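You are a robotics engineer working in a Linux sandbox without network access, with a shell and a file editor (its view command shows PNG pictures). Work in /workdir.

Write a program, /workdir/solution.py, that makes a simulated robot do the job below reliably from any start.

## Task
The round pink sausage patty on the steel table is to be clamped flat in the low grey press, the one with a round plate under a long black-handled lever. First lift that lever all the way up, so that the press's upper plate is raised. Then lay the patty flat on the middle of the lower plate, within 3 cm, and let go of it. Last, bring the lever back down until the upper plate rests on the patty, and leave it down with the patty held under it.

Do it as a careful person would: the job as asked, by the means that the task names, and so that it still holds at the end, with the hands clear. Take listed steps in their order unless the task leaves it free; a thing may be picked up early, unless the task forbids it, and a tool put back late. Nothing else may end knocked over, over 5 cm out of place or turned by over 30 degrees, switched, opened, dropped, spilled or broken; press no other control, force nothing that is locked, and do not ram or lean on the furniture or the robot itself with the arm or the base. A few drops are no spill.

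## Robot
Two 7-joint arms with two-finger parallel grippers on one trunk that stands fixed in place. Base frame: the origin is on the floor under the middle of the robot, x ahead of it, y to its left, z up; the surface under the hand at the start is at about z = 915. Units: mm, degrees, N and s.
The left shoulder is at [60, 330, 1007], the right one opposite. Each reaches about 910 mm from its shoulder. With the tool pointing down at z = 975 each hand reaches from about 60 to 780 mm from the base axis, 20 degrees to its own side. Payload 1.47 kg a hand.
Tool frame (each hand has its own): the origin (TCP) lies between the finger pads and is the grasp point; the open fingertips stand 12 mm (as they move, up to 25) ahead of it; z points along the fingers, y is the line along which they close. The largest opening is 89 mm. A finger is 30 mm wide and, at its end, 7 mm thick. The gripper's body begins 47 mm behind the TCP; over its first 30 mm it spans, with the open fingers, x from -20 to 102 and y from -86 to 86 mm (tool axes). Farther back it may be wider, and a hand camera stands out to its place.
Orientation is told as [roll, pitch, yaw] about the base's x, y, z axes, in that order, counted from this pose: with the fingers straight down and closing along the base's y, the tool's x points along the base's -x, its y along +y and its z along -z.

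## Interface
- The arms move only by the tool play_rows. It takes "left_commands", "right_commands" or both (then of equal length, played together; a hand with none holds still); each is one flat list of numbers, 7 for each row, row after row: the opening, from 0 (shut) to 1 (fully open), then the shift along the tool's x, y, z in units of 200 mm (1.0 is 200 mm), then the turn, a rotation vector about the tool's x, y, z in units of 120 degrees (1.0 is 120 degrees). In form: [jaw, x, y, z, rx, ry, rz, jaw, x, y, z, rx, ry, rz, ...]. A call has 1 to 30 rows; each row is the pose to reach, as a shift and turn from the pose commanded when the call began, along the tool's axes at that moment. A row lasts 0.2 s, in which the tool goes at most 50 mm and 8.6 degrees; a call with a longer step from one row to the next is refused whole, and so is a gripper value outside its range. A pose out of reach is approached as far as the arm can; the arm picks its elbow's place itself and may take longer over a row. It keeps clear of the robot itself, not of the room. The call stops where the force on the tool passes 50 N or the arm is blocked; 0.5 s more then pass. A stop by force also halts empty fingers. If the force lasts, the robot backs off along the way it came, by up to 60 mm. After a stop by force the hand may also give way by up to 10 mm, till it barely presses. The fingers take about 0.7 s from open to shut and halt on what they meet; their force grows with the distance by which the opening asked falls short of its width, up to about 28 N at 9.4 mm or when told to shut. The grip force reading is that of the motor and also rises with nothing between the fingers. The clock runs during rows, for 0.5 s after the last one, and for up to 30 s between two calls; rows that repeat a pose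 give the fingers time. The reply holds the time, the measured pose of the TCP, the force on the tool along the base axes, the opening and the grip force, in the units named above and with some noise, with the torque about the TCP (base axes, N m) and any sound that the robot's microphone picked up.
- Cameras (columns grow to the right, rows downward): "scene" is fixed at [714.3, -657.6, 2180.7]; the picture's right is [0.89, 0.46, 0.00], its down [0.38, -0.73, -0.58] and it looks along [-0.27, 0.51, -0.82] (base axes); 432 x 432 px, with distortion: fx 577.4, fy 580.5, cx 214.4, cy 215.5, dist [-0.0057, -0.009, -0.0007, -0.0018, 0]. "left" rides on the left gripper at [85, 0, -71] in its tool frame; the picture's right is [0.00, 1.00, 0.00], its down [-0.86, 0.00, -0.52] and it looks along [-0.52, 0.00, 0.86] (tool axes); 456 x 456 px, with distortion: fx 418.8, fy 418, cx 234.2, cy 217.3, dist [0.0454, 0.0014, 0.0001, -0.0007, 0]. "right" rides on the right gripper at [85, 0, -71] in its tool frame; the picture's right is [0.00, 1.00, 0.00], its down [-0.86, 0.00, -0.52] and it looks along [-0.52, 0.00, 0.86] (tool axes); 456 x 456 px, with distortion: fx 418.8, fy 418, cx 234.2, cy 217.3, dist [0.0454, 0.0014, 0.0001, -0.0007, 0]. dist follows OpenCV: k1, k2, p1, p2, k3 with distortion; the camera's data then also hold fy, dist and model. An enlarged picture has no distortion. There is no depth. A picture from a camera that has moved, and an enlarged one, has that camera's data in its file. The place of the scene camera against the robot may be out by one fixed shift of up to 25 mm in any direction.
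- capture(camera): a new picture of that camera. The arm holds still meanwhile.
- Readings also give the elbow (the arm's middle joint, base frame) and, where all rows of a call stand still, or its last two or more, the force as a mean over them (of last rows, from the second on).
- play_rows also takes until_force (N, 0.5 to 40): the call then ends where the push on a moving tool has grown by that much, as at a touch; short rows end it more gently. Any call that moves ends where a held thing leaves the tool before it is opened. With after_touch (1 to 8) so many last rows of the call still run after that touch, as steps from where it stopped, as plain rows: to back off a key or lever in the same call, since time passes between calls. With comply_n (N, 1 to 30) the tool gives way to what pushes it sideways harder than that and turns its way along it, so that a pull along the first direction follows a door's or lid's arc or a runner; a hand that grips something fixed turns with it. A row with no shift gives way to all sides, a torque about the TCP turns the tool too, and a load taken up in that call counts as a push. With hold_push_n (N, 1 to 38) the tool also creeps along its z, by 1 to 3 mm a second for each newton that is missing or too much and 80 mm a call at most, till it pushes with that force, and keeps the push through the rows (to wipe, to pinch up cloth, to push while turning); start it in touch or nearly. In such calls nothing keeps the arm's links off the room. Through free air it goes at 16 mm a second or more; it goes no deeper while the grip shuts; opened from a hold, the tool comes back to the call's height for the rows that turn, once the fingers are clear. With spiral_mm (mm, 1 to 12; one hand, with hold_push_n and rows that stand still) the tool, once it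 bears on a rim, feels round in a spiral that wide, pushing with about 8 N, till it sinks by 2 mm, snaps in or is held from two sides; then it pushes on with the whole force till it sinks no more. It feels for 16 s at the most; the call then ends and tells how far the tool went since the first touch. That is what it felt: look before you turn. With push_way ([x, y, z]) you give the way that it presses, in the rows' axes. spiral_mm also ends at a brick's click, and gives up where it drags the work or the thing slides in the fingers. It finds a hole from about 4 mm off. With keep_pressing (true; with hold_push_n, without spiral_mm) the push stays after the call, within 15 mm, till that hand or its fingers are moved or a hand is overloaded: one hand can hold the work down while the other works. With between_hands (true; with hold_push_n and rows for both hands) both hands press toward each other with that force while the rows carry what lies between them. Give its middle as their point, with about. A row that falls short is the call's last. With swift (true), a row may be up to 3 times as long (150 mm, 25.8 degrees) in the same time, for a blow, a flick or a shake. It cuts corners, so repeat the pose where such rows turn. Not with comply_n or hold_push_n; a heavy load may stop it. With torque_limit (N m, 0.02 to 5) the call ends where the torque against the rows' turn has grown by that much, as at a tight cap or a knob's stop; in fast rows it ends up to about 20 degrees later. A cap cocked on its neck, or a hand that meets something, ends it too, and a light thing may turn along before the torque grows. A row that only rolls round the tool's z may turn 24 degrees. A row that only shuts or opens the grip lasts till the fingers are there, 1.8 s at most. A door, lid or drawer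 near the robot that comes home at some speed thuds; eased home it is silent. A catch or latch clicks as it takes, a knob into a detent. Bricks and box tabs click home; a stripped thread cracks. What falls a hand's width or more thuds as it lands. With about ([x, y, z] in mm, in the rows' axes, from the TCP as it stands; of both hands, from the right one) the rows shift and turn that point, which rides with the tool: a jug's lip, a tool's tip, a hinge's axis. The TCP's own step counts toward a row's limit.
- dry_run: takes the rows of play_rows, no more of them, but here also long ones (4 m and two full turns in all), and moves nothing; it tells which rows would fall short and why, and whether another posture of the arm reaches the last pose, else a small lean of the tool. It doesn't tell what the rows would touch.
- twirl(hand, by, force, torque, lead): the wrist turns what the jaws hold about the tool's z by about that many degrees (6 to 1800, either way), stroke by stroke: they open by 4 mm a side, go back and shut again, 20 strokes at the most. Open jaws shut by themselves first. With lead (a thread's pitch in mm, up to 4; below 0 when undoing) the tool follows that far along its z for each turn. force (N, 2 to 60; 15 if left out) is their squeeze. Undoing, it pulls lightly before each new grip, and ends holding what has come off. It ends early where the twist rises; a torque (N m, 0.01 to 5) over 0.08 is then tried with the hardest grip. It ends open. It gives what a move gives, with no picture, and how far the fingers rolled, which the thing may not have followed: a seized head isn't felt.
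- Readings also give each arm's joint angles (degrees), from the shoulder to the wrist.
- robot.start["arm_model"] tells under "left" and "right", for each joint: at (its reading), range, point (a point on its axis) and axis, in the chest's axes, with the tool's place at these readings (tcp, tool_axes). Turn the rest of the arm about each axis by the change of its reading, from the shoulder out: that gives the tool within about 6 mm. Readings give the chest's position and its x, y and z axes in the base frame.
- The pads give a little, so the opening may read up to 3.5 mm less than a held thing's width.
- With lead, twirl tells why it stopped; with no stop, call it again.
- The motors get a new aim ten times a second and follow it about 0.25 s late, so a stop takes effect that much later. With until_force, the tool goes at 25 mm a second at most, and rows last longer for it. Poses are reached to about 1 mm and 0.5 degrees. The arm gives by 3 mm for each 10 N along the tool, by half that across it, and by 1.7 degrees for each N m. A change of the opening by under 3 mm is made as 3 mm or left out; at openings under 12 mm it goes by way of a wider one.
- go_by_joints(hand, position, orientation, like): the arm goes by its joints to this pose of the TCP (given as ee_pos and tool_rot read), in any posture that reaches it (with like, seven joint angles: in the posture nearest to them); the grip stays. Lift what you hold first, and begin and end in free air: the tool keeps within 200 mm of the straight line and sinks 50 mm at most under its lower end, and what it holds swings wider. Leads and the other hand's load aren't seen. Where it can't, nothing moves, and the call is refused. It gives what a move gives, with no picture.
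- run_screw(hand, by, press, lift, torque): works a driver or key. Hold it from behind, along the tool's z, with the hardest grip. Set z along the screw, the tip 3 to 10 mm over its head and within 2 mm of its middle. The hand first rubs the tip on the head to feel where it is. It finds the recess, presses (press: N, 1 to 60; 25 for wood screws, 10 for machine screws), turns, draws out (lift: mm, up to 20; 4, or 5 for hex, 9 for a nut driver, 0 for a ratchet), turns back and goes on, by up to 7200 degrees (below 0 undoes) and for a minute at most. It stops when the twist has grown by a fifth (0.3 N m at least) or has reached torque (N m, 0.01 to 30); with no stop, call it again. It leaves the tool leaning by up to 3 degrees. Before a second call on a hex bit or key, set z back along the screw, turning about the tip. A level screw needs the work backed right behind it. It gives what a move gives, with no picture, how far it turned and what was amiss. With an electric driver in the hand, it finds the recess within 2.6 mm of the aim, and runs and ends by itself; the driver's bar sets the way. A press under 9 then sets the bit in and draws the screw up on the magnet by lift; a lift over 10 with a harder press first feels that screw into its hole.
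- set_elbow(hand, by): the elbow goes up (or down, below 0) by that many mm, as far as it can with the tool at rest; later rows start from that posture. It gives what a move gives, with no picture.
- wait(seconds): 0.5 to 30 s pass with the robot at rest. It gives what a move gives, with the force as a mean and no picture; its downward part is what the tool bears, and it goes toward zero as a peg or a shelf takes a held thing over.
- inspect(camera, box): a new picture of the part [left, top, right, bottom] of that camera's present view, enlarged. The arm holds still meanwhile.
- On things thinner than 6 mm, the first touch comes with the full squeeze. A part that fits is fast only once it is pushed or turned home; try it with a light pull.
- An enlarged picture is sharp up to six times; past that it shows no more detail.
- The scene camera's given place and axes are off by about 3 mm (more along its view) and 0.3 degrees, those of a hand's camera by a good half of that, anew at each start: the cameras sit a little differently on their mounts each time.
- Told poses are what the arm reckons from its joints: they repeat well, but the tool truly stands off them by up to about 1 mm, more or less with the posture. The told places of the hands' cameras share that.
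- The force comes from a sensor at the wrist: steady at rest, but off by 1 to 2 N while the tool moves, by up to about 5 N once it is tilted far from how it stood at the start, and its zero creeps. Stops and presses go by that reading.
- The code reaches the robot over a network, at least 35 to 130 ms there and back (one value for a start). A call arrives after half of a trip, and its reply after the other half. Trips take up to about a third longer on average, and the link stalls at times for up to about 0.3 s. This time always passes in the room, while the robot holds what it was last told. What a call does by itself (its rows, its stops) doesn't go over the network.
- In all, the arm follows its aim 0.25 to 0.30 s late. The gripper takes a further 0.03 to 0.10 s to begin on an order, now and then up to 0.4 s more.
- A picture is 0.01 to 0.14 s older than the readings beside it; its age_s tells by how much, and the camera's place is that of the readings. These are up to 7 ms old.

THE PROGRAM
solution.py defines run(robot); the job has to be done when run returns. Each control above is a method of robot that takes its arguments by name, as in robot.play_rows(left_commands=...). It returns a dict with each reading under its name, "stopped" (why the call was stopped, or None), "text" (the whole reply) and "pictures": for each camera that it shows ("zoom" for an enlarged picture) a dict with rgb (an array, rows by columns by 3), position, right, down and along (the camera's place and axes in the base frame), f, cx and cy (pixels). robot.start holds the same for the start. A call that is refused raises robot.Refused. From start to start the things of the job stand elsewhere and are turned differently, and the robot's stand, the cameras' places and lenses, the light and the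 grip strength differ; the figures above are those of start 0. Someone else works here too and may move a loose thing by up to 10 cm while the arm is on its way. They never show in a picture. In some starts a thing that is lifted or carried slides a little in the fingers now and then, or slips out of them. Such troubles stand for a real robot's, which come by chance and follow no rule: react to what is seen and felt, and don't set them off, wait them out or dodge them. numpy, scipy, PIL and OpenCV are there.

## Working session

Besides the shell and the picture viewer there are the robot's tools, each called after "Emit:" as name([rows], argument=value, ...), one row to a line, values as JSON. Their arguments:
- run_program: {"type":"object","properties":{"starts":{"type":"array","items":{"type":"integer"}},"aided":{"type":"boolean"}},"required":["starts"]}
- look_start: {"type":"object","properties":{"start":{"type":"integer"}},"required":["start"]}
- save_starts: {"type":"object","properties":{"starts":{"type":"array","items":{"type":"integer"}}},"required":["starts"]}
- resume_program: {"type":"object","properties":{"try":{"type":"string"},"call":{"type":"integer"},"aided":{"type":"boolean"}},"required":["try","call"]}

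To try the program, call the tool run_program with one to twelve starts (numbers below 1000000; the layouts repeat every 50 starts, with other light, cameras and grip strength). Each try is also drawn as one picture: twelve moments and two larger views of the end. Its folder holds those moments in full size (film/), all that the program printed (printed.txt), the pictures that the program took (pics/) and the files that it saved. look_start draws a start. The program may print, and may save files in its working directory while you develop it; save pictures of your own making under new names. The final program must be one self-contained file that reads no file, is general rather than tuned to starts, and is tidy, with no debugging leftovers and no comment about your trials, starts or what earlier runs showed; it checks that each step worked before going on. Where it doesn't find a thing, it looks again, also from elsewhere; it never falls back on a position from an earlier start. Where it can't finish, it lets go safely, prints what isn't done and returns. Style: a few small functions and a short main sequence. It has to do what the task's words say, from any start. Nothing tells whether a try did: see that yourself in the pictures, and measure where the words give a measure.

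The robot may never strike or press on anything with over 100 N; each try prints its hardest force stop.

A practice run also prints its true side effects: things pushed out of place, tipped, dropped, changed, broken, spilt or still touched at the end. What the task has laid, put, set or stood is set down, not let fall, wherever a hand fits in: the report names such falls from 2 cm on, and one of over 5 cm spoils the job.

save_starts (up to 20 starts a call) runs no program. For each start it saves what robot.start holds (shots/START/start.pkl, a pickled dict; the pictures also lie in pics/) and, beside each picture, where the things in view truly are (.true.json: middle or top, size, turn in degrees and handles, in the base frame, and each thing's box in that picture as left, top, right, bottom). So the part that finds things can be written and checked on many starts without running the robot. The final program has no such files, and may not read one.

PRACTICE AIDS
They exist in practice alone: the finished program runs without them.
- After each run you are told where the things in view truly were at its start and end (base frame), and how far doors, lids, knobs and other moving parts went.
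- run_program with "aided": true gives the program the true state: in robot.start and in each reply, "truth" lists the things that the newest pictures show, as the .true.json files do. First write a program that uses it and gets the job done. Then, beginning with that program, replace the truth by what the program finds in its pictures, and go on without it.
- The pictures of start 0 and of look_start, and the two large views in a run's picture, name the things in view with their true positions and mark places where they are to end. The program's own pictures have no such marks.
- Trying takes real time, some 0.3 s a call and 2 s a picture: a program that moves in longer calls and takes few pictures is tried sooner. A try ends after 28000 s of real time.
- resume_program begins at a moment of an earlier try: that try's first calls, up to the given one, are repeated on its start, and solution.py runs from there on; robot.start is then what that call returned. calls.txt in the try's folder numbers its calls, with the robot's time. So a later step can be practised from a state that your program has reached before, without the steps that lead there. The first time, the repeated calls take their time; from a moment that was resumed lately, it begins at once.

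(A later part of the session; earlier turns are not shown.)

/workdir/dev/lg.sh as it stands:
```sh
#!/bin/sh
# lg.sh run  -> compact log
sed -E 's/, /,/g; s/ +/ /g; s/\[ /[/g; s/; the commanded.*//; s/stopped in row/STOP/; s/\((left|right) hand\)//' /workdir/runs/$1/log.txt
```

```bash
cd /workdir && dev/lg.sh 019_start28 | sed -n '/^#60 /,/^#104 /p' | grep -v ">> search" | cut -c1-200; echo; dev/lg.sh 019_start33 | sed -n '/^#66 /,/^#98 /p' | grep -v ">> search" | cut -c1-200
```

```text
#60 go_b dq2 103.8 r [473.0,10.2,1125.9] [29.5,11.2,-148.2] F [0.1,0.8,0.5] op 88.7 0.0 q [20 12 40 83 -39 92 31] 
#61 go_b dq4 105.2 r [606.4,117.9,1020.5] [0.2,18.1,-175.2] F [0.4,0.7,0.7] op 88.7 0.0 q [24 42 34 58 -36 74 51] 
#62 capture {'camera': 'right'}
>> note_fruit None [array([481.6,211.1,915. ]),array([511.9,126.6,915. ])] [0.1s]
 disc [638.5 120.4 915. ] 1.0
>> find_patty [638.5 120.4 915. ] [0.1s]
#63 play n5 108.9 r [624.7,119.4,971.4] [-0.3,18.3,-175.5] F [0.3,0.1,0.3] op 88.7 0.2 q [24 46 33 60 -37 68 52] 
#64 capture {'camera': 'right'}
 disc [638.3 120.7 915. ] 1.0
>> find_patty [638.3 120.7 915. ] [0.1s]
>> home_in Plan right score 0.82 room 1.00 choice [68. 6. 30. 0. 24. 40. 4. 84.] q [22. 43. 39. 58. -40. 75. 52.] [1.5s]
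#65 play n18 113.3 r [635.2,120.2,939.0] [0.0,18.4,-175.7] F [-0.2,0.4,0.5] op 88.7 0.0 q [23 49 33 60 -40 65 53] 
>> ease_down True [0.0s]
#66 play n3 115.2 r [635.2,120.2,939.5] [-0.1,18.4,-175.8] F [-0.1,0.3,0.6] op 73.5 5.8 q [23 49 33 60 -40 65 53] 
#67 play n4 116.7 r [634.1,120.8,965.1] [0.1,17.9,-175.1] F [-0.1,0.2,-0.1] op 73.5 5.6 q [24 49 34 56 -39 70 50] 
>> lift_patty True [0.0s]
#68 play n19 118.8 r [524.9,29.4,966.2] [-0.4,18.8,165.7] F [0.3,0.3,0.7] op 70.7 0.0 q [12 18 35 101 -31 57 75] STOP 9 : the held thing left the tool
>> carry_patty None [0.0s]
#69 play n3 120.2 r [525.1,29.3,965.9] [-0.3,18.7,165.6] F [0.2,0.2,0.3] op 88.7 0.1 q [12 18 35 101 -31 58 75] 
#70 play n6 124.1 r [498.6,35.5,1046.3] [-0.4,18.8,165.7] F [0.4,0.4,0.4] op 88.7 0.1 q [13 12 36 95 -26 68 71] 
#71 capture {'camera': 'right'}
 disc [559.2 57.2 915. ] 1.0
>> find_patty [559.2 57.2 915. ] [0.1s]
>> plan_move (carry_task,[551.3 -59.2 930. ],Plan right score 0.85 room 1.00 choice [48. 27. 75. 9. 14. 31. 10. 92.] q [20. 42. 37. 55. -25. 92. -39.]) [1.6s]
#72 go_b dq1 128.2 r [498.0,34.1,1057.7] [6.6,13.1,-175.6] F [0.1,-0.1,0.5] op 88.7 0.1 q [17 15 33 88 -23 76 50] 
#73 go_b dq0 129.4 r [494.0,31.5,1067.7] [9.6,5.0,-157.5] F [0.6,-0.1,0.6] op 88.7 0.1 q [20 19 31 80 -21 84 30] 
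#74 go_b dq2 130.8 r [530.6,84.2,1043.8] [1.7,4.6,-121.5] F [-0.3,0.1,0.7] op 88.7 0.1 q [16 32 40 68 -21 82 -6] 
#75 go_b dq4 132.2 r [558.8,61.5,1021.0] [0.1,-2.4,-91.6] F [-0.3,-0.1,0.8] op 88.7 0.0 q [18 42 40 55 -27 92 -38] 
#76 capture {'camera': 'right'}
>> note_fruit None [array([481.6,211.1,915. ]),array([512.6,121.9,915. ])] [0.1s]
 disc [557.6 52.5 915.6] 1.0
>> find_patty [557.6 52.5 915.6] [0.1s]
#77 play n5 135.3 r [558.1,54.3,971.2] [0.1,-2.4,-91.8] F [-0.1,-0.2,0.6] op 88.7 0.1 q [14 40 40 68 -26 83 -37] 
#78 capture {'camera': 'right'}
 disc [557.9 52.8 915.6] 1.0
>> find_patty [557.9 52.8 915.6] [0.1s]
>> home_in Plan right score 0.85 room 1.00 choice [48. 27. 75. 9. 14. 31. 10. 92.] q [20. 42. 37. 55. -25. 92. -39.] [1.5s]
#79 play n18 139.7 r [557.4,53.9,936.1] [-0.3,-2.6,-91.7] F [-0.3,-0.1,0.6] op 88.7 0.1 q [13 41 40 72 -27 78 -36] 
>> ease_down True [0.0s]
#80 play n3 141.8 r [556.8,53.7,937.3] [-0.3,-2.5,-91.7] F [-1.0,-0.8,3.6] op 74.1 8.8 q [13 41 40 72 -27 78 -36] 
#81 play n4 143.1 r [557.7,52.0,963.0] [0.2,-2.3,-91.3] F [-0.5,-0.3,0.0] op 73.5 6.9 q [13 39 40 70 -26 81 -38] 
>> lift_patty True [0.0s]
#82 play n20 145.1 r [472.0,-15.2,964.9] [0.1,-2.7,-77.6] F [-0.4,-0.2,1.2] op 70.4 0.1 q [-6 15 49 104 -15 68 -54] STOP 7 : the held thing left the tool
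>> carry_patty None [0.0s]
#83 play n3 146.4 r [472.1,-15.0,965.0] [0.1,-2.7,-77.6] F [-0.3,-0.2,0.5] op 88.7 0.1 q [-6 15 49 104 -15 68 -54] 
#84 play n6 150.4 r [470.7,-11.3,1050.4] [0.1,-2.7,-77.6] F [-0.3,-0.3,0.5] op 88.7 0.0 q [-4 13 49 92 -12 81 -56] 
#85 capture {'camera': 'right'}
 disc [503.7 21.9 925.6] 1.0
>> find_patty [503.7 21.9 925.6] [0.1s]
>> plan_move (carry_task,[551.3 -59.2 930. ],Plan right score 0.87 room 1.00 choice [44. 34. 67. 21. 53. 50. 4. 64.] q [58. 21. -20. 81. 1. 81. -77.]) [1.7s]
#86 go_b dq1 153.6 r [483.3,-0.1,1029.2] [-2.7,-2.2,-73.7] F [-0.1,-0.4,0.6] op 88.7 0.1 q [16 16 27 88 -8 81 -63] 
#87 go_b dq1 154.9 r [493.6,12.7,1019.2] [-2.8,-3.6,-69.5] F [-0.2,-0.4,0.5] op 88.7 0.1 q [36 18 4 84 -4 81 -70] 
#88 go_b dq2 156.1 r [498.9,31.9,1031.3] [-0.1,-5.8,-64.7] F [-0.5,-0.2,0.7] op 88.7 0.1 q [56 21 -18 80 1 81 -76] 
#89 capture {'camera': 'right'}
>> note_fruit None [array([481.6,211.1,915. ]),array([512.6,121.9,915. ])] [0.1s]
 disc [504.8 21.1 925.6] 0.89
>> find_patty [504.8 21.1 925.6] [0.1s]
#90 play n5 159.2 r [502.7,25.4,982.6] [-0.1,-6.3,-64.7] F [-0.5,0.0,0.8] op 88.7 0.2 q [55 21 -17 88 0 74 -76] 
#91 capture {'camera': 'right'}
 disc [505.2 17.3 925.6] 0.72
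>> find_patty [505.2 17.3 925.6] [0.1s]
>> home_in Plan right score 0.87 room 1.00 choice [44. 34. 67. 21. 53. 50. 4. 64.] q [58. 21. -20. 81. 1. 81. -77.] [0.4s]
#92 play n18 163.5 r [504.1,22.7,946.5] [0.3,-5.9,-64.7] F [-0.2,-0.3,0.7] op 88.7 0.1 q [55 21 -17 94 0 67 -76] 
>> ease_down True [0.0s]
#93 play n3 165.1 r [504.5,22.1,947.2] [0.4,-5.9,-64.7] F [-0.4,-0.4,0.9] op 73.5 6.1 q [55 21 -17 94 0 67 -76] 
#94 play n3 166.2 r [504.2,22.1,967.3] [-0.1,-5.8,-64.6] F [-0.3,-0.2,-0.2] op 73.5 6.4 q [54 21 -16 91 0 71 -77] 
>> lift_patty True [0.0s]
#95 play n8 168.4 r [550.5,-58.0,967.6] [-0.1,-6.4,-21.0] F [-0.3,0.0,0.2] op 73.5 6.0 q [42 15 -13 100 -2 62 -128] 
#96 play n10 170.8 r [549.9,-58.6,956.2] [-0.1,-6.0,-21.1] F [-0.3,-0.5,0.9] op 73.5 6.5 q [42 15 -12 101 -2 60 -128] STOP 9 : the force on the tool changed by as much as was asked
#97 play n4 172.1 r [550.0,-58.6,955.9] [-0.2,-6.3,-21.1] F [-0.2,-0.1,0.2] op 73.5 6.3 q [42 15 -12 101 -2 60 -128] STOP 4 : the force on the tool changed by as much as was asked
>> ease_down False [0.0s]
>> carry_patty None [0.0s]
#98 play n3 173.4 r [550.2,-58.6,956.1] [-0.2,-6.3,-21.1] F [-0.2,-0.2,0.9] op 88.7 0.1 q [42 15 -12 101 -2 60 -128] 
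#99 play n6 177.4 r [541.1,-54.8,1040.4] [-0.2,-6.3,-21.1] F [-0.1,-0.1,0.7] op 88.7 0.0 q [42 12 -11 91 -3 73 -127] 
#100 capture {'camera': 'right'}
 disc [548.9 -58.1 930. ] 1.0
>> find_patty [548.9 -58.1 930. ] [0.1s]
#101 go_b dq5 181.0 r [517.2,-122.5,1138.4] [5.4,-4.1,-48.5] F [-0.2,0.0,0.5] op 88.7 0.0 q [40 1 -14 90 -2 83 -106] 
#102 go_b dq1 182.2 r [467.5,-191.1,1223.7] [9.2,0.4,-75.1] F [-0.1,-0.3,0.9] op 88.7 0.1 q [27 -10 -7 88 -2 93 -85] 
#103 go_b dq1 183.6 r [393.1,-253.2,1290.7] [10.2,6.1,-100.9] F [0.3,-0.1,0.8] op 88.7 0.1 q [22 -22 -6 86 -2 104 -63] 
#104 go_b dq1 184.7 r [298.2,-300.0,1336.4] [9.0,11.6,-126.9] F [0.2,-0.2,0.6] op 88.7 0.0 q [15 -33 -4 84 -1 114 -42] 

#66 play n18 122.3 l [584.7,185.9,937.2] [0.0,-7.1,36.5] F [0.1,-0.2,0.3] op 88.7 0.0 q [18 12 0 108 -7 56 -122] 
>> ease_down True [0.0s]
#67 play n3 124.5 l [584.9,185.6,937.8] [0.2,-7.2,36.4] F [-0.4,0.2,3.0] op 74.1 7.7 q [18 13 0 107 -7 56 -122] 
#68 play n4 126.0 l [584.4,187.0,965.1] [0.0,-7.0,35.9] F [0.3,-0.4,-0.4] op 74.1 7.2 q [17 11 0 105 -6 60 -124] 
>> lift_patty True [0.0s]
#69 play n19 128.2 l [533.4,47.5,966.2] [0.0,-7.1,30.4] F [-0.1,-0.3,0.4] op 70.7 0.1 q [26 13 7 101 -9 62 -112] STOP 9 : the held thing left the tool
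>> carry_patty None [0.0s]
#70 play n3 129.7 l [533.3,47.4,966.5] [0.0,-7.1,30.4] F [0.0,-0.1,0.4] op 88.7 0.0 q [26 13 7 101 -9 63 -112] 
#71 play n6 133.7 l [524.4,41.7,1051.0] [-0.1,-7.1,30.4] F [0.1,-0.1,0.2] op 88.7 0.0 q [27 11 8 91 -8 76 -112] 
#72 capture {'camera': 'left'}
 disc [550.6 90.8 915. ] 1.0
>> find_patty [550.6 90.8 915. ] [0.1s]
>> plan_move (carry_task,[532.4 -43.9 930. ],Plan right score 0.87 room 1.00 choice [46. 39. 56. 2. 45. 24. 47. 60.] q [31. 40. 23. 53. -18. 89. -87.]) [1.7s]
#73 go_b dq2 137.6 l [502.9,112.3,1146.7] [-5.2,-7.4,56.9] F [-0.1,-0.1,0.2] op 88.7 0.0 q [24 0 5 89 -7 85 -94] 
#74 go_b dq3 138.8 l [453.7,180.1,1229.3] [-10.3,-3.9,82.7] F [0.3,-0.4,-0.1] op 88.7 0.1 q [21 -12 3 88 -6 95 -74] 
#75 go_b dq0 140.1 l [380.1,240.5,1293.7] [-12.5,1.9,107.3] F [0.0,-0.3,0.1] op 88.7 0.0 q [13 -22 4 86 -4 105 -56] 
#76 go_b dq0 141.4 l [289.8,286.4,1337.9] [-12.0,9.0,131.5] F [-0.2,-0.1,0.2] op 88.7 0.0 q [9 -33 3 84 -3 115 -37] 
#77 go_b dq0 142.7 l [187.0,316.7,1358.2] [-7.7,15.8,155.5] F [0.0,-0.3,0.5] op 88.7 0.0 q [4 -44 2 82 -2 125 -19] 
#78 go_b dq0 144.7 l [80.7,329.4,1354.8] [0.1,20.2,-179.9] F [0.2,-0.2,0.3] op 88.7 0.0 q [0 -55 0 80 0 135 0] 
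#79 go_b dq0 147.8 r [205.2,-266.2,1348.5] [4.1,9.6,-153.3] F [0.0,0.2,-0.1] op 88.7 0.1 q [14 -37 5 79 0 128 -9] 
#80 go_b dq0 149.0 r [281.4,-140.6,1293.6] [2.9,-0.8,-126.7] F [0.0,0.6,0.3] op 88.7 0.1 q [28 -19 10 78 0 120 -16] 
#81 go_b dq3 151.3 r [351.2,-76.0,1243.2] [6.5,-1.9,-89.6] F [-0.2,0.5,0.2] op 88.7 0.1 q [34 -12 9 84 -4 104 -49] 
#82 go_b dq4 152.8 r [400.0,-9.0,1183.2] [8.4,-8.0,-50.8] F [0.2,0.5,0.2] op 88.7 0.1 q [38 -5 10 89 -8 89 -83] 
#83 go_b dq0 154.1 r [476.5,56.4,1120.5] [4.1,-7.3,-46.0] F [-0.2,0.1,0.0] op 88.7 0.0 q [32 17 18 72 -13 88 -85] 
#84 go_b dq0 155.4 r [546.3,95.3,1021.8] [-0.1,-3.9,-44.4] F [-0.2,0.8,0.4] op 88.7 0.0 q [31 40 23 53 -18 89 -87] 
#85 capture {'camera': 'right'}
>> note_fruit None [array([472.9,143. ,915. ]),array([440.5,229.8,915. ])] [0.1s]
 disc [552.1 89.9 915. ] 1.0
>> find_patty [552.1 89.9 915. ] [0.1s]
#86 play n5 158.7 r [549.3,91.8,970.1] [0.0,-3.8,-44.2] F [-0.1,0.4,0.3] op 88.7 0.1 q [28 39 23 64 -18 80 -86] 
#87 capture {'camera': 'right'}
 disc [551.4 90.3 915. ] 1.0
>> find_patty [551.4 90.3 915. ] [0.1s]
>> home_in Plan right score 0.87 room 1.00 choice [46. 39. 56. 2. 45. 24. 47. 60.] q [31. 40. 23. 53. -18. 89. -87.] [1.6s]
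#88 play n18 163.2 r [551.2,90.5,935.9] [0.0,-3.8,-44.1] F [-0.2,0.2,0.5] op 88.7 0.1 q [27 39 23 69 -18 74 -85] 
>> ease_down True [0.0s]
#89 play n3 165.2 r [551.2,90.6,936.7] [-0.1,-3.7,-44.1] F [-0.3,0.9,0.9] op 74.1 10.6 q [27 39 23 69 -18 75 -86] 
#90 play n4 166.6 r [551.3,90.9,963.3] [0.0,-3.7,-44.1] F [0.3,0.6,-0.3] op 74.1 10.6 q [28 39 23 65 -18 79 -86] 
>> lift_patty True [0.0s]
#91 play n15 170.2 r [531.5,-43.5,962.7] [0.1,-3.9,-28.4] F [0.3,0.1,0.0] op 73.2 6.1 q [10 16 25 100 -11 64 -112] 
#92 play n7 172.1 r [531.5,-43.2,956.7] [0.0,-3.9,-28.4] F [-0.2,0.9,1.0] op 73.5 6.5 q [10 16 25 100 -11 64 -112] STOP 6 : the force on the tool changed by as much as was asked
#93 play n4 173.4 r [531.5,-43.2,956.7] [0.0,-3.9,-28.4] F [-0.1,0.4,1.1] op 73.5 6.7 q [10 16 25 101 -11 64 -112] STOP 3 : the force on the tool changed by as much as was asked
>> ease_down False [0.0s]
>> carry_patty None [0.0s]
#94 play n3 174.8 r [531.5,-43.3,956.7] [0.0,-3.9,-28.4] F [-0.3,0.5,0.6] op 88.7 0.0 q [10 16 25 101 -11 64 -112] 
#95 play n6 179.0 r [526.3,-40.8,1041.4] [0.0,-3.9,-28.4] F [-0.1,0.1,0.4] op 88.7 0.0 q [11 13 26 90 -10 76 -114] 
#96 capture {'camera': 'right'}
 disc [531.5 -44. 930. ] 1.0
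>> find_patty [531.5 -44. 930. ] [0.1s]
#97 go_b dq1 181.8 r [505.2,-108.6,1136.2] [3.2,-7.7,-54.8] F [0.1,0.1,0.6] op 88.7 0.0 q [8 2 22 88 -8 86 -95] 
#98 go_b dq2 183.0 r [456.3,-172.4,1220.3] [8.9,-7.1,-81.4] F [0.1,0.8,0.1] op 88.7 0.1 q [5 -10 19 87 -6 96 -76] 
```

Emit:
run_program(starts=[38,39,40,42,43,44,45,46,47,48,107,123])

```text
start 38: the program ran to its end; ended at 221 s after 119 calls; force stops 0; side effects: none; picture: runs/020_start38/film.png
truly, at the start (base frame, mm): tortilla press lever middle [438.0, -144.0, 978.0], turned to 95.0 degrees (shut 0.0, open 102.0); sausage patty middle [677.0, 94.0, 921.0], turned 46.0 degrees; tortilla press plate top [522.0, -153.0, 930.0], turned -96.0 degrees; juice glass middle [444.0, 449.0, 958.0], turned -96.0 degrees; citrus press lever middle [675.0, 253.0, 1294.0], turned to -0.0 degrees (shut 0.0, open 110.0); orange half middle [455.0, 129.0, 933.0], turned -96.0 degrees; orange half middle [469.0, 41.0, 933.0], turned -96.0 degrees; strawberry middle [521.0, 610.0, 947.0], turned -96.0 degrees; can opener crank middle [510.0, -548.0, 1274.0], turned to 0.0 degrees (shut 0.0, open 360.0)
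truly, at the end (base frame, mm): tortilla press lever middle [437.0, -144.0, 964.0], turned to 99.7 degrees (shut 0.0, open 102.0); sausage patty middle [518.0, -154.0, 936.0], turned 15.0 degrees; tortilla press plate top [522.0, -153.0, 930.0], turned -96.0 degrees
truly, parts that move: tortilla press lever turns from 0 (shut) to 102 (open) degrees: 95 at the start, -0 to 100 on the way, 99.7 at the end; citrus press lever turns from 0 (shut) to 110 (open) degrees: -0 at the start, -0 to -0 on the way, -0 at the end; can opener crank turns from 0 (shut) to 360 (open) degrees: 0 at the start, 0 to 0 on the way, 0 at the end; can opener head slides from 0 (shut) to 85 (open) mm: 0 at the start, 0 to 0 on the way, 0 at the end; rolling pin drawer slides from 0 (shut) to 338 (open) mm: 0 at the start, 0 to 0 on the way, 0 at the end; scoop drawer slides from 0 (shut) to 338 (open) mm: 0 at the start, 0 to 0 on the way, 0 at the end

start 39: the program ran to its end; ended at 208 s after 109 calls; force stops 0; side effects: none; picture: runs/020_start39/film.png
truly, at the start (base frame, mm): tortilla press lever middle [466.0, -168.0, 978.0], turned to 95.0 degrees (shut 0.0, open 102.0); sausage patty middle [495.0, 112.0, 921.0], turned -178.0 degrees; tortilla press plate top [550.0, -164.0, 930.0], turned -87.0 degrees; juice glass middle [381.0, 418.0, 958.0], turned -87.0 degrees; citrus press lever middle [639.0, 261.0, 1294.0], turned to -0.0 degrees (shut 0.0, open 110.0); soup bowl middle [431.0, 611.0, 943.0], turned -87.0 degrees; orange half middle [408.0, 33.0, 933.0], turned -87.0 degrees
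truly, at the end (base frame, mm): tortilla press lever middle [466.0, -168.0, 966.0], turned to 99.3 degrees (shut 0.0, open 102.0); sausage patty middle [556.0, -164.0, 936.0], turned 109.0 degrees; tortilla press plate top [550.0, -164.0, 930.0], turned -87.0 degrees
truly, parts that move: tortilla press lever turns from 0 (shut) to 102 (open) degrees: 95 at the start, -0 to 100.1 on the way, 99.3 at the end; citrus press lever turns from 0 (shut) to 110 (open) degrees: -0 at the start, -0 to -0 on the way, -0 at the end; rolling pin drawer slides from 0 (shut) to 338 (open) mm: 0 at the start, 0 to 0 on the way, 0 at the end; scoop drawer slides from 0 (shut) to 338 (open) mm: 0 at the start, 0 to 0 on the way, 0 at the end

start 40: the program ran to its end; ended at 209 s after 111 calls; force stops 0; side effects: none; picture: runs/020_start40/film.png
truly, at the start (base frame, mm): tortilla press lever middle [461.0, -99.0, 978.0], turned to 95.0 degrees (shut 0.0, open 102.0); sausage patty middle [644.0, 202.0, 921.0], turned -127.0 degrees; tortilla press plate top [545.0, -99.0, 930.0], turned -90.0 degrees; can opener head middle [578.0, -440.0, 1147.0], slid to 0.0 (shut 0.0, open 85.0); can opener crank middle [574.0, -493.0, 1274.0], turned to 0.0 degrees (shut 0.0, open 360.0); juice glass middle [405.0, 491.0, 958.0], turned -90.0 degrees; citrus press lever middle [655.0, 320.0, 1294.0], turned to -0.0 degrees (shut 0.0, open 110.0); orange half middle [413.0, 126.0, 933.0], turned -90.0 degrees; orange half middle [437.0, 40.0, 933.0], turned -90.0 degrees
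truly, at the end (base frame, mm): tortilla press lever middle [460.0, -99.0, 966.0], turned to 99.3 degrees (shut 0.0, open 102.0); sausage patty middle [545.0, -101.0, 936.0], turned 169.0 degrees; tortilla press plate top [545.0, -99.0, 930.0], turned -90.0 degrees
truly, parts that move: tortilla press lever turns from 0 (shut) to 102 (open) degrees: 95 at the start, 0 to 100.2 on the way, 99.3 at the end; can opener head slides from 0 (shut) to 85 (open) mm: 0 at the start, 0 to 0 on the way, 0 at the end; can opener crank turns from 0 (shut) to 360 (open) degrees: 0 at the start, 0 to 0 on the way, 0 at the end; citrus press lever turns from 0 (shut) to 110 (open) degrees: -0 at the start, -0 to -0 on the way, -0 at the end; scoop drawer slides from 0 (shut) to 338 (open) mm: 0 at the start, 0 to 0 on the way, 0 at the end

start 42: the program ran to its end; ended at 219 s after 116 calls; force stops 0; side effects: none; picture: runs/020_start42/film.png
truly, at the start (base frame, mm): tortilla press lever middle [472.0, -99.0, 978.0], turned to 95.0 degrees (shut 0.0, open 102.0); sausage patty middle [623.0, 69.0, 921.0], turned -73.0 degrees; tortilla press plate top [556.0, -103.0, 930.0], turned -93.0 degrees; juice glass middle [443.0, 493.0, 958.0], turned -93.0 degrees; citrus press lever middle [685.0, 312.0, 1294.0], turned to -0.0 degrees (shut 0.0, open 110.0); orange half middle [435.0, 145.0, 933.0], turned -93.0 degrees; orange half middle [455.0, 58.0, 933.0], turned -93.0 degrees
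truly, at the end (base frame, mm): tortilla press lever middle [471.0, -99.0, 965.0], turned to 99.4 degrees (shut 0.0, open 102.0); sausage patty middle [553.0, -103.0, 936.0], turned -81.0 degrees; tortilla press plate top [556.0, -103.0, 930.0], turned -93.0 degrees
truly, parts that move: tortilla press lever turns from 0 (shut) to 102 (open) degrees: 95 at the start, -0 to 100 on the way, 99.4 at the end; citrus press lever turns from 0 (shut) to 110 (open) degrees: -0 at the start, -0 to -0 on the way, -0 at the end; can opener head slides from 0 (shut) to 85 (open) mm: 0 at the start, 0 to 0 on the way, 0 at the end; rolling pin drawer slides from 0 (shut) to 338 (open) mm: 0 at the start, 0 to 0 on the way, 0 at the end; scoop drawer slides from 0 (shut) to 338 (open) mm: 0 at the start, 0 to 0 on the way, 0 at the end

start 43: the program ran to its end; ended at 212 s after 109 calls; force stops 0; side effects: none; picture: runs/020_start43/film.png
truly, at the start (base frame, mm): tortilla press lever middle [462.0, -132.0, 978.0], turned to 95.0 degrees (shut 0.0, open 102.0); sausage patty middle [700.0, -10.0, 921.0], turned -157.0 degrees; tortilla press plate top [546.0, -141.0, 930.0], turned -96.0 degrees; juice glass middle [470.0, 460.0, 958.0], turned -96.0 degrees; citrus press lever middle [700.0, 265.0, 1294.0], turned to -0.0 degrees (shut 0.0, open 110.0); orange half middle [575.0, 130.0, 933.0], turned -96.0 degrees
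truly, at the end (base frame, mm): tortilla press lever middle [462.0, -132.0, 966.0], turned to 99.1 degrees (shut 0.0, open 102.0); sausage patty middle [546.0, -142.0, 936.0], turned -179.0 degrees; tortilla press plate top [546.0, -141.0, 930.0], turned -96.0 degrees
truly, parts that move: tortilla press lever turns from 0 (shut) to 102 (open) degrees: 95 at the start, -0 to 100.2 on the way, 99.1 at the end; citrus press lever turns from 0 (shut) to 110 (open) degrees: -0 at the start, -0 to -0 on the way, -0 at the end; can opener crank turns from 0 (shut) to 360 (open) degrees: 0 at the start, 0 to 0 on the way, 0 at the end; can opener head slides from 0 (shut) to 85 (open) mm: 0 at the start, 0 to 0 on the way, 0 at the end; rolling pin drawer slides from 0 (shut) to 338 (open) mm: 0 at the start, 0 to 0 on the way, 0 at the end; scoop drawer slides from 0 (shut) to 338 (open) mm: 0 at the start, 0 to 0 on the way, 0 at the end

start 44: the program ran to its end; ended at 277 s after 140 calls; force stops 0; side effects: none; picture: runs/020_start44/film.png
truly, at the start (base frame, mm): tortilla press lever middle [435.0, -61.0, 978.0], turned to 95.0 degrees (shut 0.0, open 102.0); sausage patty middle [542.0, 238.0, 921.0], turned -55.0 degrees; tortilla press plate top [519.0, -61.0, 930.0], turned -90.0 degrees; citrus press lever middle [628.0, 359.0, 1294.0], turned to -0.0 degrees (shut 0.0, open 110.0); can opener head middle [554.0, -401.0, 1147.0], slid to 0.0 (shut 0.0, open 85.0); can opener crank middle [550.0, -455.0, 1274.0], turned to 0.0 degrees (shut 0.0, open 360.0); orange half middle [386.0, 263.0, 933.0], turned -90.0 degrees; orange half middle [410.0, 177.0, 933.0], turned -90.0 degrees; juice glass middle [377.0, 528.0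, 958.0], turned -90.0 degrees
truly, at the end (base frame, mm): tortilla press lever middle [434.0, -61.0, 966.0], turned to 99.2 degrees (shut 0.0, open 102.0); sausage patty middle [522.0, -59.0, 936.0], turned -67.0 degrees; tortilla press plate top [519.0, -61.0, 930.0], turned -90.0 degrees
truly, parts that move: tortilla press lever turns from 0 (shut) to 102 (open) degrees: 95 at the start, -0 to 100.1 on the way, 99.2 at the end; citrus press lever turns from 0 (shut) to 110 (open) degrees: -0 at the start, -0 to -0 on the way, -0 at the end; can opener head slides from 0 (shut) to 85 (open) mm: 0 at the start, 0 to 0 on the way, 0 at the end; can opener crank turns from 0 (shut) to 360 (open) degrees: 0 at the start, 0 to 0 on the way, 0 at the end; rolling pin drawer slides from 0 (shut) to 338 (open) mm: 0 at the start, 0 to 0 on the way, 0 at the end

start 45: the program ran to its end; ended at 205 s after 113 calls; force stops 0; side effects: none; picture: runs/020_start45/film.png
truly, at the start (base frame, mm): tortilla press lever middle [465.0, -77.0, 978.0], turned to 95.0 degrees (shut 0.0, open 102.0); sausage patty middle [562.0, 223.0, 921.0], turned -155.0 degrees; tortilla press plate top [549.0, -81.0, 930.0], turned -92.0 degrees; citrus press lever middle [676.0, 335.0, 1294.0], turned to -0.0 degrees (shut 0.0, open 110.0); can opener head middle [569.0, -422.0, 1147.0], slid to 0.0 (shut 0.0, open 85.0); can opener crank middle [563.0, -476.0, 1274.0], turned to 0.0 degrees (shut 0.0, open 360.0); orange half middle [430.0, 248.0, 933.0], turned -92.0 degrees; juice glass middle [433.0, 515.0, 958.0], turned -92.0 degrees; orange half middle [450.0, 162.0, 933.0], turned -92.0 degrees
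truly, at the end (base frame, mm): tortilla press lever middle [464.0, -77.0, 965.0], turned to 99.4 degrees (shut 0.0, open 102.0); sausage patty middle [549.0, -78.0, 936.0], turned 167.0 degrees; tortilla press plate top [549.0, -81.0, 930.0], turned -92.0 degrees
truly, parts that move: tortilla press lever turns from 0 (shut) to 102 (open) degrees: 95 at the start, -0 to 100.1 on the way, 99.4 at the end; citrus press lever turns from 0 (shut) to 110 (open) degrees: -0 at the start, -0 to -0 on the way, -0 at the end; can opener head slides from 0 (shut) to 85 (open) mm: 0 at the start, 0 to 0 on the way, 0 at the end; can opener crank turns from 0 (shut) to 360 (open) degrees: 0 at the start, 0 to 0 on the way, 0 at the end; rolling pin drawer slides from 0 (shut) to 338 (open) mm: 0 at the start, 0 to 0 on the way, 0 at the end

start 46: the program ran to its end; ended at 326 s after 176 calls; force stops 0; side effects: none; picture: runs/020_start46/film.png
truly, at the start (base frame, mm): tortilla press lever middle [460.0, -69.0, 978.0], turned to 95.0 degrees (shut 0.0, open 102.0); sausage patty middle [664.0, 109.0, 921.0], turned -67.0 degrees; tortilla press plate top [544.0, -65.0, 930.0], turned -87.0 degrees; citrus press lever middle [634.0, 359.0, 1294.0], turned to -0.0 degrees (shut 0.0, open 110.0); can opener head middle [594.0, -403.0, 1147.0], slid to 0.0 (shut 0.0, open 85.0); juice glass middle [376.0, 517.0, 958.0], turned -87.0 degrees; orange half middle [327.0, 198.0, 933.0], turned -87.0 degrees; orange half middle [355.0, 113.0, 933.0], turned -87.0 degrees
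truly, at the end (base frame, mm): tortilla press lever middle [459.0, -69.0, 966.0], turned to 99.3 degrees (shut 0.0, open 102.0); sausage patty middle [543.0, -65.0, 937.0], turned -17.0 degrees; tortilla press plate top [544.0, -65.0, 930.0], turned -87.0 degrees
truly, parts that move: tortilla press lever turns from 0 (shut) to 102 (open) degrees: 95 at the start, -0 to 100.2 on the way, 99.3 at the end; citrus press lever turns from 0 (shut) to 110 (open) degrees: -0 at the start, -0 to -0 on the way, -0 at the end; can opener head slides from 0 (shut) to 85 (open) mm: 0 at the start, 0 to 0 on the way, 0 at the end; rolling pin drawer slides from 0 (shut) to 338 (open) mm: 0 at the start, 0 to 0 on the way, 0 at the end

start 47: the program ran to its end; ended at 240 s after 134 calls; force stops 0; side effects: none; picture: runs/020_start47/film.png
truly, at the start (base frame, mm): tortilla press lever middle [454.0, -55.0, 978.0], turned to 95.0 degrees (shut 0.0, open 102.0); sausage patty middle [643.0, 198.0, 921.0], turned -72.0 degrees; tortilla press plate top [538.0, -50.0, 930.0], turned -87.0 degrees; citrus press lever middle [626.0, 375.0, 1294.0], turned to -0.0 degrees (shut 0.0, open 110.0); juice glass middle [367.0, 532.0, 958.0], turned -87.0 degrees; orange half middle [466.0, 219.0, 933.0], turned -87.0 degrees; orange half middle [495.0, 135.0, 933.0], turned -87.0 degrees; can opener crank middle [589.0, -442.0, 1274.0], turned to 0.0 degrees (shut 0.0, open 360.0); can opener head middle [591.0, -388.0, 1147.0], slid to 0.0 (shut 0.0, open 85.0)
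truly, at the end (base frame, mm): tortilla press lever middle [454.0, -55.0, 964.0], turned to 99.7 degrees (shut 0.0, open 102.0); sausage patty middle [545.0, -53.0, 936.0], turned -85.0 degrees; tortilla press plate top [538.0, -50.0, 930.0], turned -87.0 degrees
truly, parts that move: tortilla press lever turns from 0 (shut) to 102 (open) degrees: 95 at the start, -0 to 100.4 on the way, 99.7 at the end; citrus press lever turns from 0 (shut) to 110 (open) degrees: -0 at the start, -0 to -0 on the way, -0 at the end; can opener crank turns from 0 (shut) to 360 (open) degrees: 0 at the start, 0 to 0 on the way, 0 at the end; can opener head slides from 0 (shut) to 85 (open) mm: 0 at the start, 0 to 0 on the way, 0 at the end; rolling pin drawer slides from 0 (shut) to 338 (open) mm: 0 at the start, 0 to 0 on the way, 0 at the end; scoop drawer slides from 0 (shut) to 338 (open) mm: 0 at the start, 0 to 0 on the way, 0 at the end

start 48: the program ran to its end; ended at 217 s after 117 calls; force stops 0; side effects: none; picture: runs/020_start48/film.png
truly, at the start (base frame, mm): tortilla press lever middle [393.0, -122.0, 978.0], turned to 95.0 degrees (shut 0.0, open 102.0); sausage patty middle [555.0, 122.0, 921.0], turned 1.0 degrees; tortilla press plate top [477.0, -131.0, 930.0], turned -96.0 degrees; citrus press lever middle [632.0, 274.0, 1294.0], turned to -0.0 degrees (shut 0.0, open 110.0); juice glass middle [402.0, 471.0, 958.0], turned -96.0 degrees; orange half middle [379.0, 188.0, 933.0], turned -96.0 degrees; orange half middle [394.0, 99.0, 933.0], turned -96.0 degrees; can opener crank middle [463.0, -526.0, 1274.0], turned to 0.0 degrees (shut 0.0, open 360.0); can opener head middle [473.0, -473.0, 1147.0], slid to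 0.0 (shut 0.0, open 85.0)
truly, at the end (base frame, mm): tortilla press lever middle [392.0, -122.0, 966.0], turned to 99.2 degrees (shut 0.0, open 102.0); sausage patty middle [478.0, -130.0, 936.0], turned -20.0 degrees; tortilla press plate top [477.0, -131.0, 930.0], turned -96.0 degrees; can opener crank middle [463.0, -526.0, 1274.0], turned to 0.0 degrees (shut 0.0, open 360.0)
truly, parts that move: tortilla press lever turns from 0 (shut) to 102 (open) degrees: 95 at the start, -0 to 100.1 on the way, 99.2 at the end; citrus press lever turns from 0 (shut) to 110 (open) degrees: -0 at the start, -0 to -0 on the way, -0 at the end; can opener crank turns from 0 (shut) to 360 (open) degrees: 0 at the start, 0 to 0 on the way, 0 at the end; can opener head slides from 0 (shut) to 85 (open) mm: 0 at the start, 0 to 0 on the way, 0 at the end; rolling pin drawer slides from 0 (shut) to 338 (open) mm: 0 at the start, 0 to 0 on the way, 0 at the end; scoop drawer slides from 0 (shut) to 338 (open) mm: 0 at the start, 0 to 0 on the way, 0 at the end

start 107: the program ran to its end; ended at 111 s after 47 calls; force stops 0; side effects: opener head was changed; picture: runs/020_start107/film.png
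truly, at the start (base frame, mm): tortilla press lever middle [770.0, 58.0, 978.0], turned to 95.0 degrees (shut 0.0, open 102.0); sausage patty middle [507.0, -333.0, 921.0], turned 130.0 degrees; tortilla press plate top [686.0, 62.0, 930.0], turned 88.0 degrees; citrus press lever middle [558.0, -353.0, 1294.0], turned to -0.0 degrees (shut 0.0, open 110.0); can of tomato soup middle [352.0, 381.0, 971.0], turned 85.0 degrees; can opener head middle [667.0, 403.0, 1147.0], slid to 0.0 (shut 0.0, open 85.0); can opener crank middle [673.0, 457.0, 1274.0], turned to 0.0 degrees (shut 0.0, open 360.0); dough ball middle [358.0, -124.0, 939.0], turned 88.0 degrees; dough ball middle [365.0, 36.0, 939.0], turned 88.0 degrees; blender plug middle [241.0, -620.0, 990.0], turned 88.0 degrees; blender jug middle [434.0, -683.0, 1168.0], turned 88.0 degrees; blender lid middle [432.0, -708.0, 1277.0], turned 88.0 degrees; dough ball middle [361.0, -44.0, 939.0], turned 88.0 degrees; small cookie sheet middle [361.0, -44.0, 927.0], turned 88.0 degrees; blender cord middle [294.0, -651.0, 928.0]
truly, at the end (base frame, mm): tortilla press lever middle [738.0, 60.0, 1060.0], turned to 63.9 degrees (shut 0.0, open 102.0); sausage patty middle [507.0, -333.0, 921.0], turned 130.0 degrees; tortilla press plate top [686.0, 62.0, 930.0], turned 88.0 degrees; can opener head middle [667.0, 403.0, 1134.0], slid to 12.6 (shut 0.0, open 85.0); orange half middle [730.0, -127.0, 933.0], turned 88.0 degrees; can opener crank middle [673.0, 457.0, 1261.0], turned to 0.0 degrees (shut 0.0, open 360.0); orange half middle [750.0, -214.0, 933.0], turned 88.0 degrees
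truly, parts that move: tortilla press lever turns from 0 (shut) to 102 (open) degrees: 95 at the start, 63.9 to 95.1 on the way, 63.9 at the end; citrus press lever turns from 0 (shut) to 110 (open) degrees: -0 at the start, -0 to -0 on the way, -0 at the end; can opener head slides from 0 (shut) to 85 (open) mm: 0 at the start, 0 to 12.6 on the way, 12.6 at the end; can opener crank turns from 0 (shut) to 360 (open) degrees: 0 at the start, 0 to 0 on the way, 0 at the end
The patty is not clamped in the press: the left hand could not be drawn back

start 123: the program ran to its end; ended at 626 s after 313 calls; force stops 0; side effects: patty doesn't lie flat; picture: runs/020_start123/film.png
truly, at the start (base frame, mm): tortilla press lever middle [750.0, 225.0, 978.0], turned to 95.0 degrees (shut 0.0, open 102.0); sausage patty middle [507.0, -190.0, 921.0], turned 40.0 degrees; tortilla press plate top [667.0, 219.0, 930.0], turned 94.0 degrees; citrus press lever middle [584.0, -207.0, 1294.0], turned to -0.0 degrees (shut 0.0, open 110.0); blender plug middle [298.0, -506.0, 990.0], turned 94.0 degrees; blender jug middle [496.0, -548.0, 1168.0], turned 94.0 degrees; blender lid middle [497.0, -573.0, 1277.0], turned 94.0 degrees; blender cord middle [354.0, -532.0, 928.0]; blender middle [497.0, -573.0, 990.0], turned 94.0 degrees; blender speed dial middle [590.0, -567.0, 1000.0], turned to 0.0 degrees (shut 0.0, open 120.0); dough ball middle [360.0, -1.0, 939.0], turned 94.0 degrees; dough ball middle [350.0, 159.0, 939.0], turned 94.0 degrees
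truly, at the end (base frame, mm): tortilla press lever middle [557.0, 212.0, 1124.0], turned to -0.0 degrees (shut 0.0, open 102.0); sausage patty middle [453.0, 271.0, 935.0], turned 75.0 degrees; tortilla press plate top [667.0, 219.0, 930.0], turned 94.0 degrees; dough ball middle [350.0, 159.0, 939.0], turned 94.0 degrees; dough ball middle [355.0, 79.0, 939.0], turned 94.0 degrees; small cookie sheet middle [355.0, 79.0, 927.0], turned 94.0 degrees; rolling pin drawer middle [655.0, 349.0, 799.0], slid to 0.0 (shut 0.0, open 338.0); dough ball middle [360.0, -1.0, 939.0], turned 94.0 degrees; orange half middle [659.0, 31.0, 933.0], turned 94.0 degrees; can opener head middle [610.0, 556.0, 1147.0], slid to 0.0 (shut 0.0, open 85.0); can of tomato soup middle [291.0, 596.0, 971.0], turned 94.0 degrees; orange half middle [688.0, -53.0, 933.0], turned 94.0 degrees; can opener crank middle [611.0, 610.0, 1274.0], turned to 0.0 degrees (shut 0.0, open 360.0)
truly, parts that move: tortilla press lever turns from 0 (shut) to 102 (open) degrees: 95 at the start, -0 to 95.1 on the way, -0 at the end; citrus press lever turns from 0 (shut) to 110 (open) degrees: -0 at the start, -0 to -0 on the way, -0 at the end; blender speed dial turns from 0 (shut) to 120 (open) degrees: 0 at the start, 0 to 0 on the way, 0 at the end; can opener head slides from 0 (shut) to 85 (open) mm: 0 at the start, 0 to 0 on the way, 0 at the end; can opener crank turns from 0 (shut) to 360 (open) degrees: 0 at the start, 0 to 0 on the way, 0 at the end; rolling pin drawer slides from 0 (shut) to 338 (open) mm: 0 at the start, 0 to 0 on the way, 0 at the end; scoop drawer slides from 0 (shut) to 338 (open) mm: 0 at the start, 0 to 0 on the way, 0 at the end
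The patty is not clamped in the press: it could not be brought onto the plate
```

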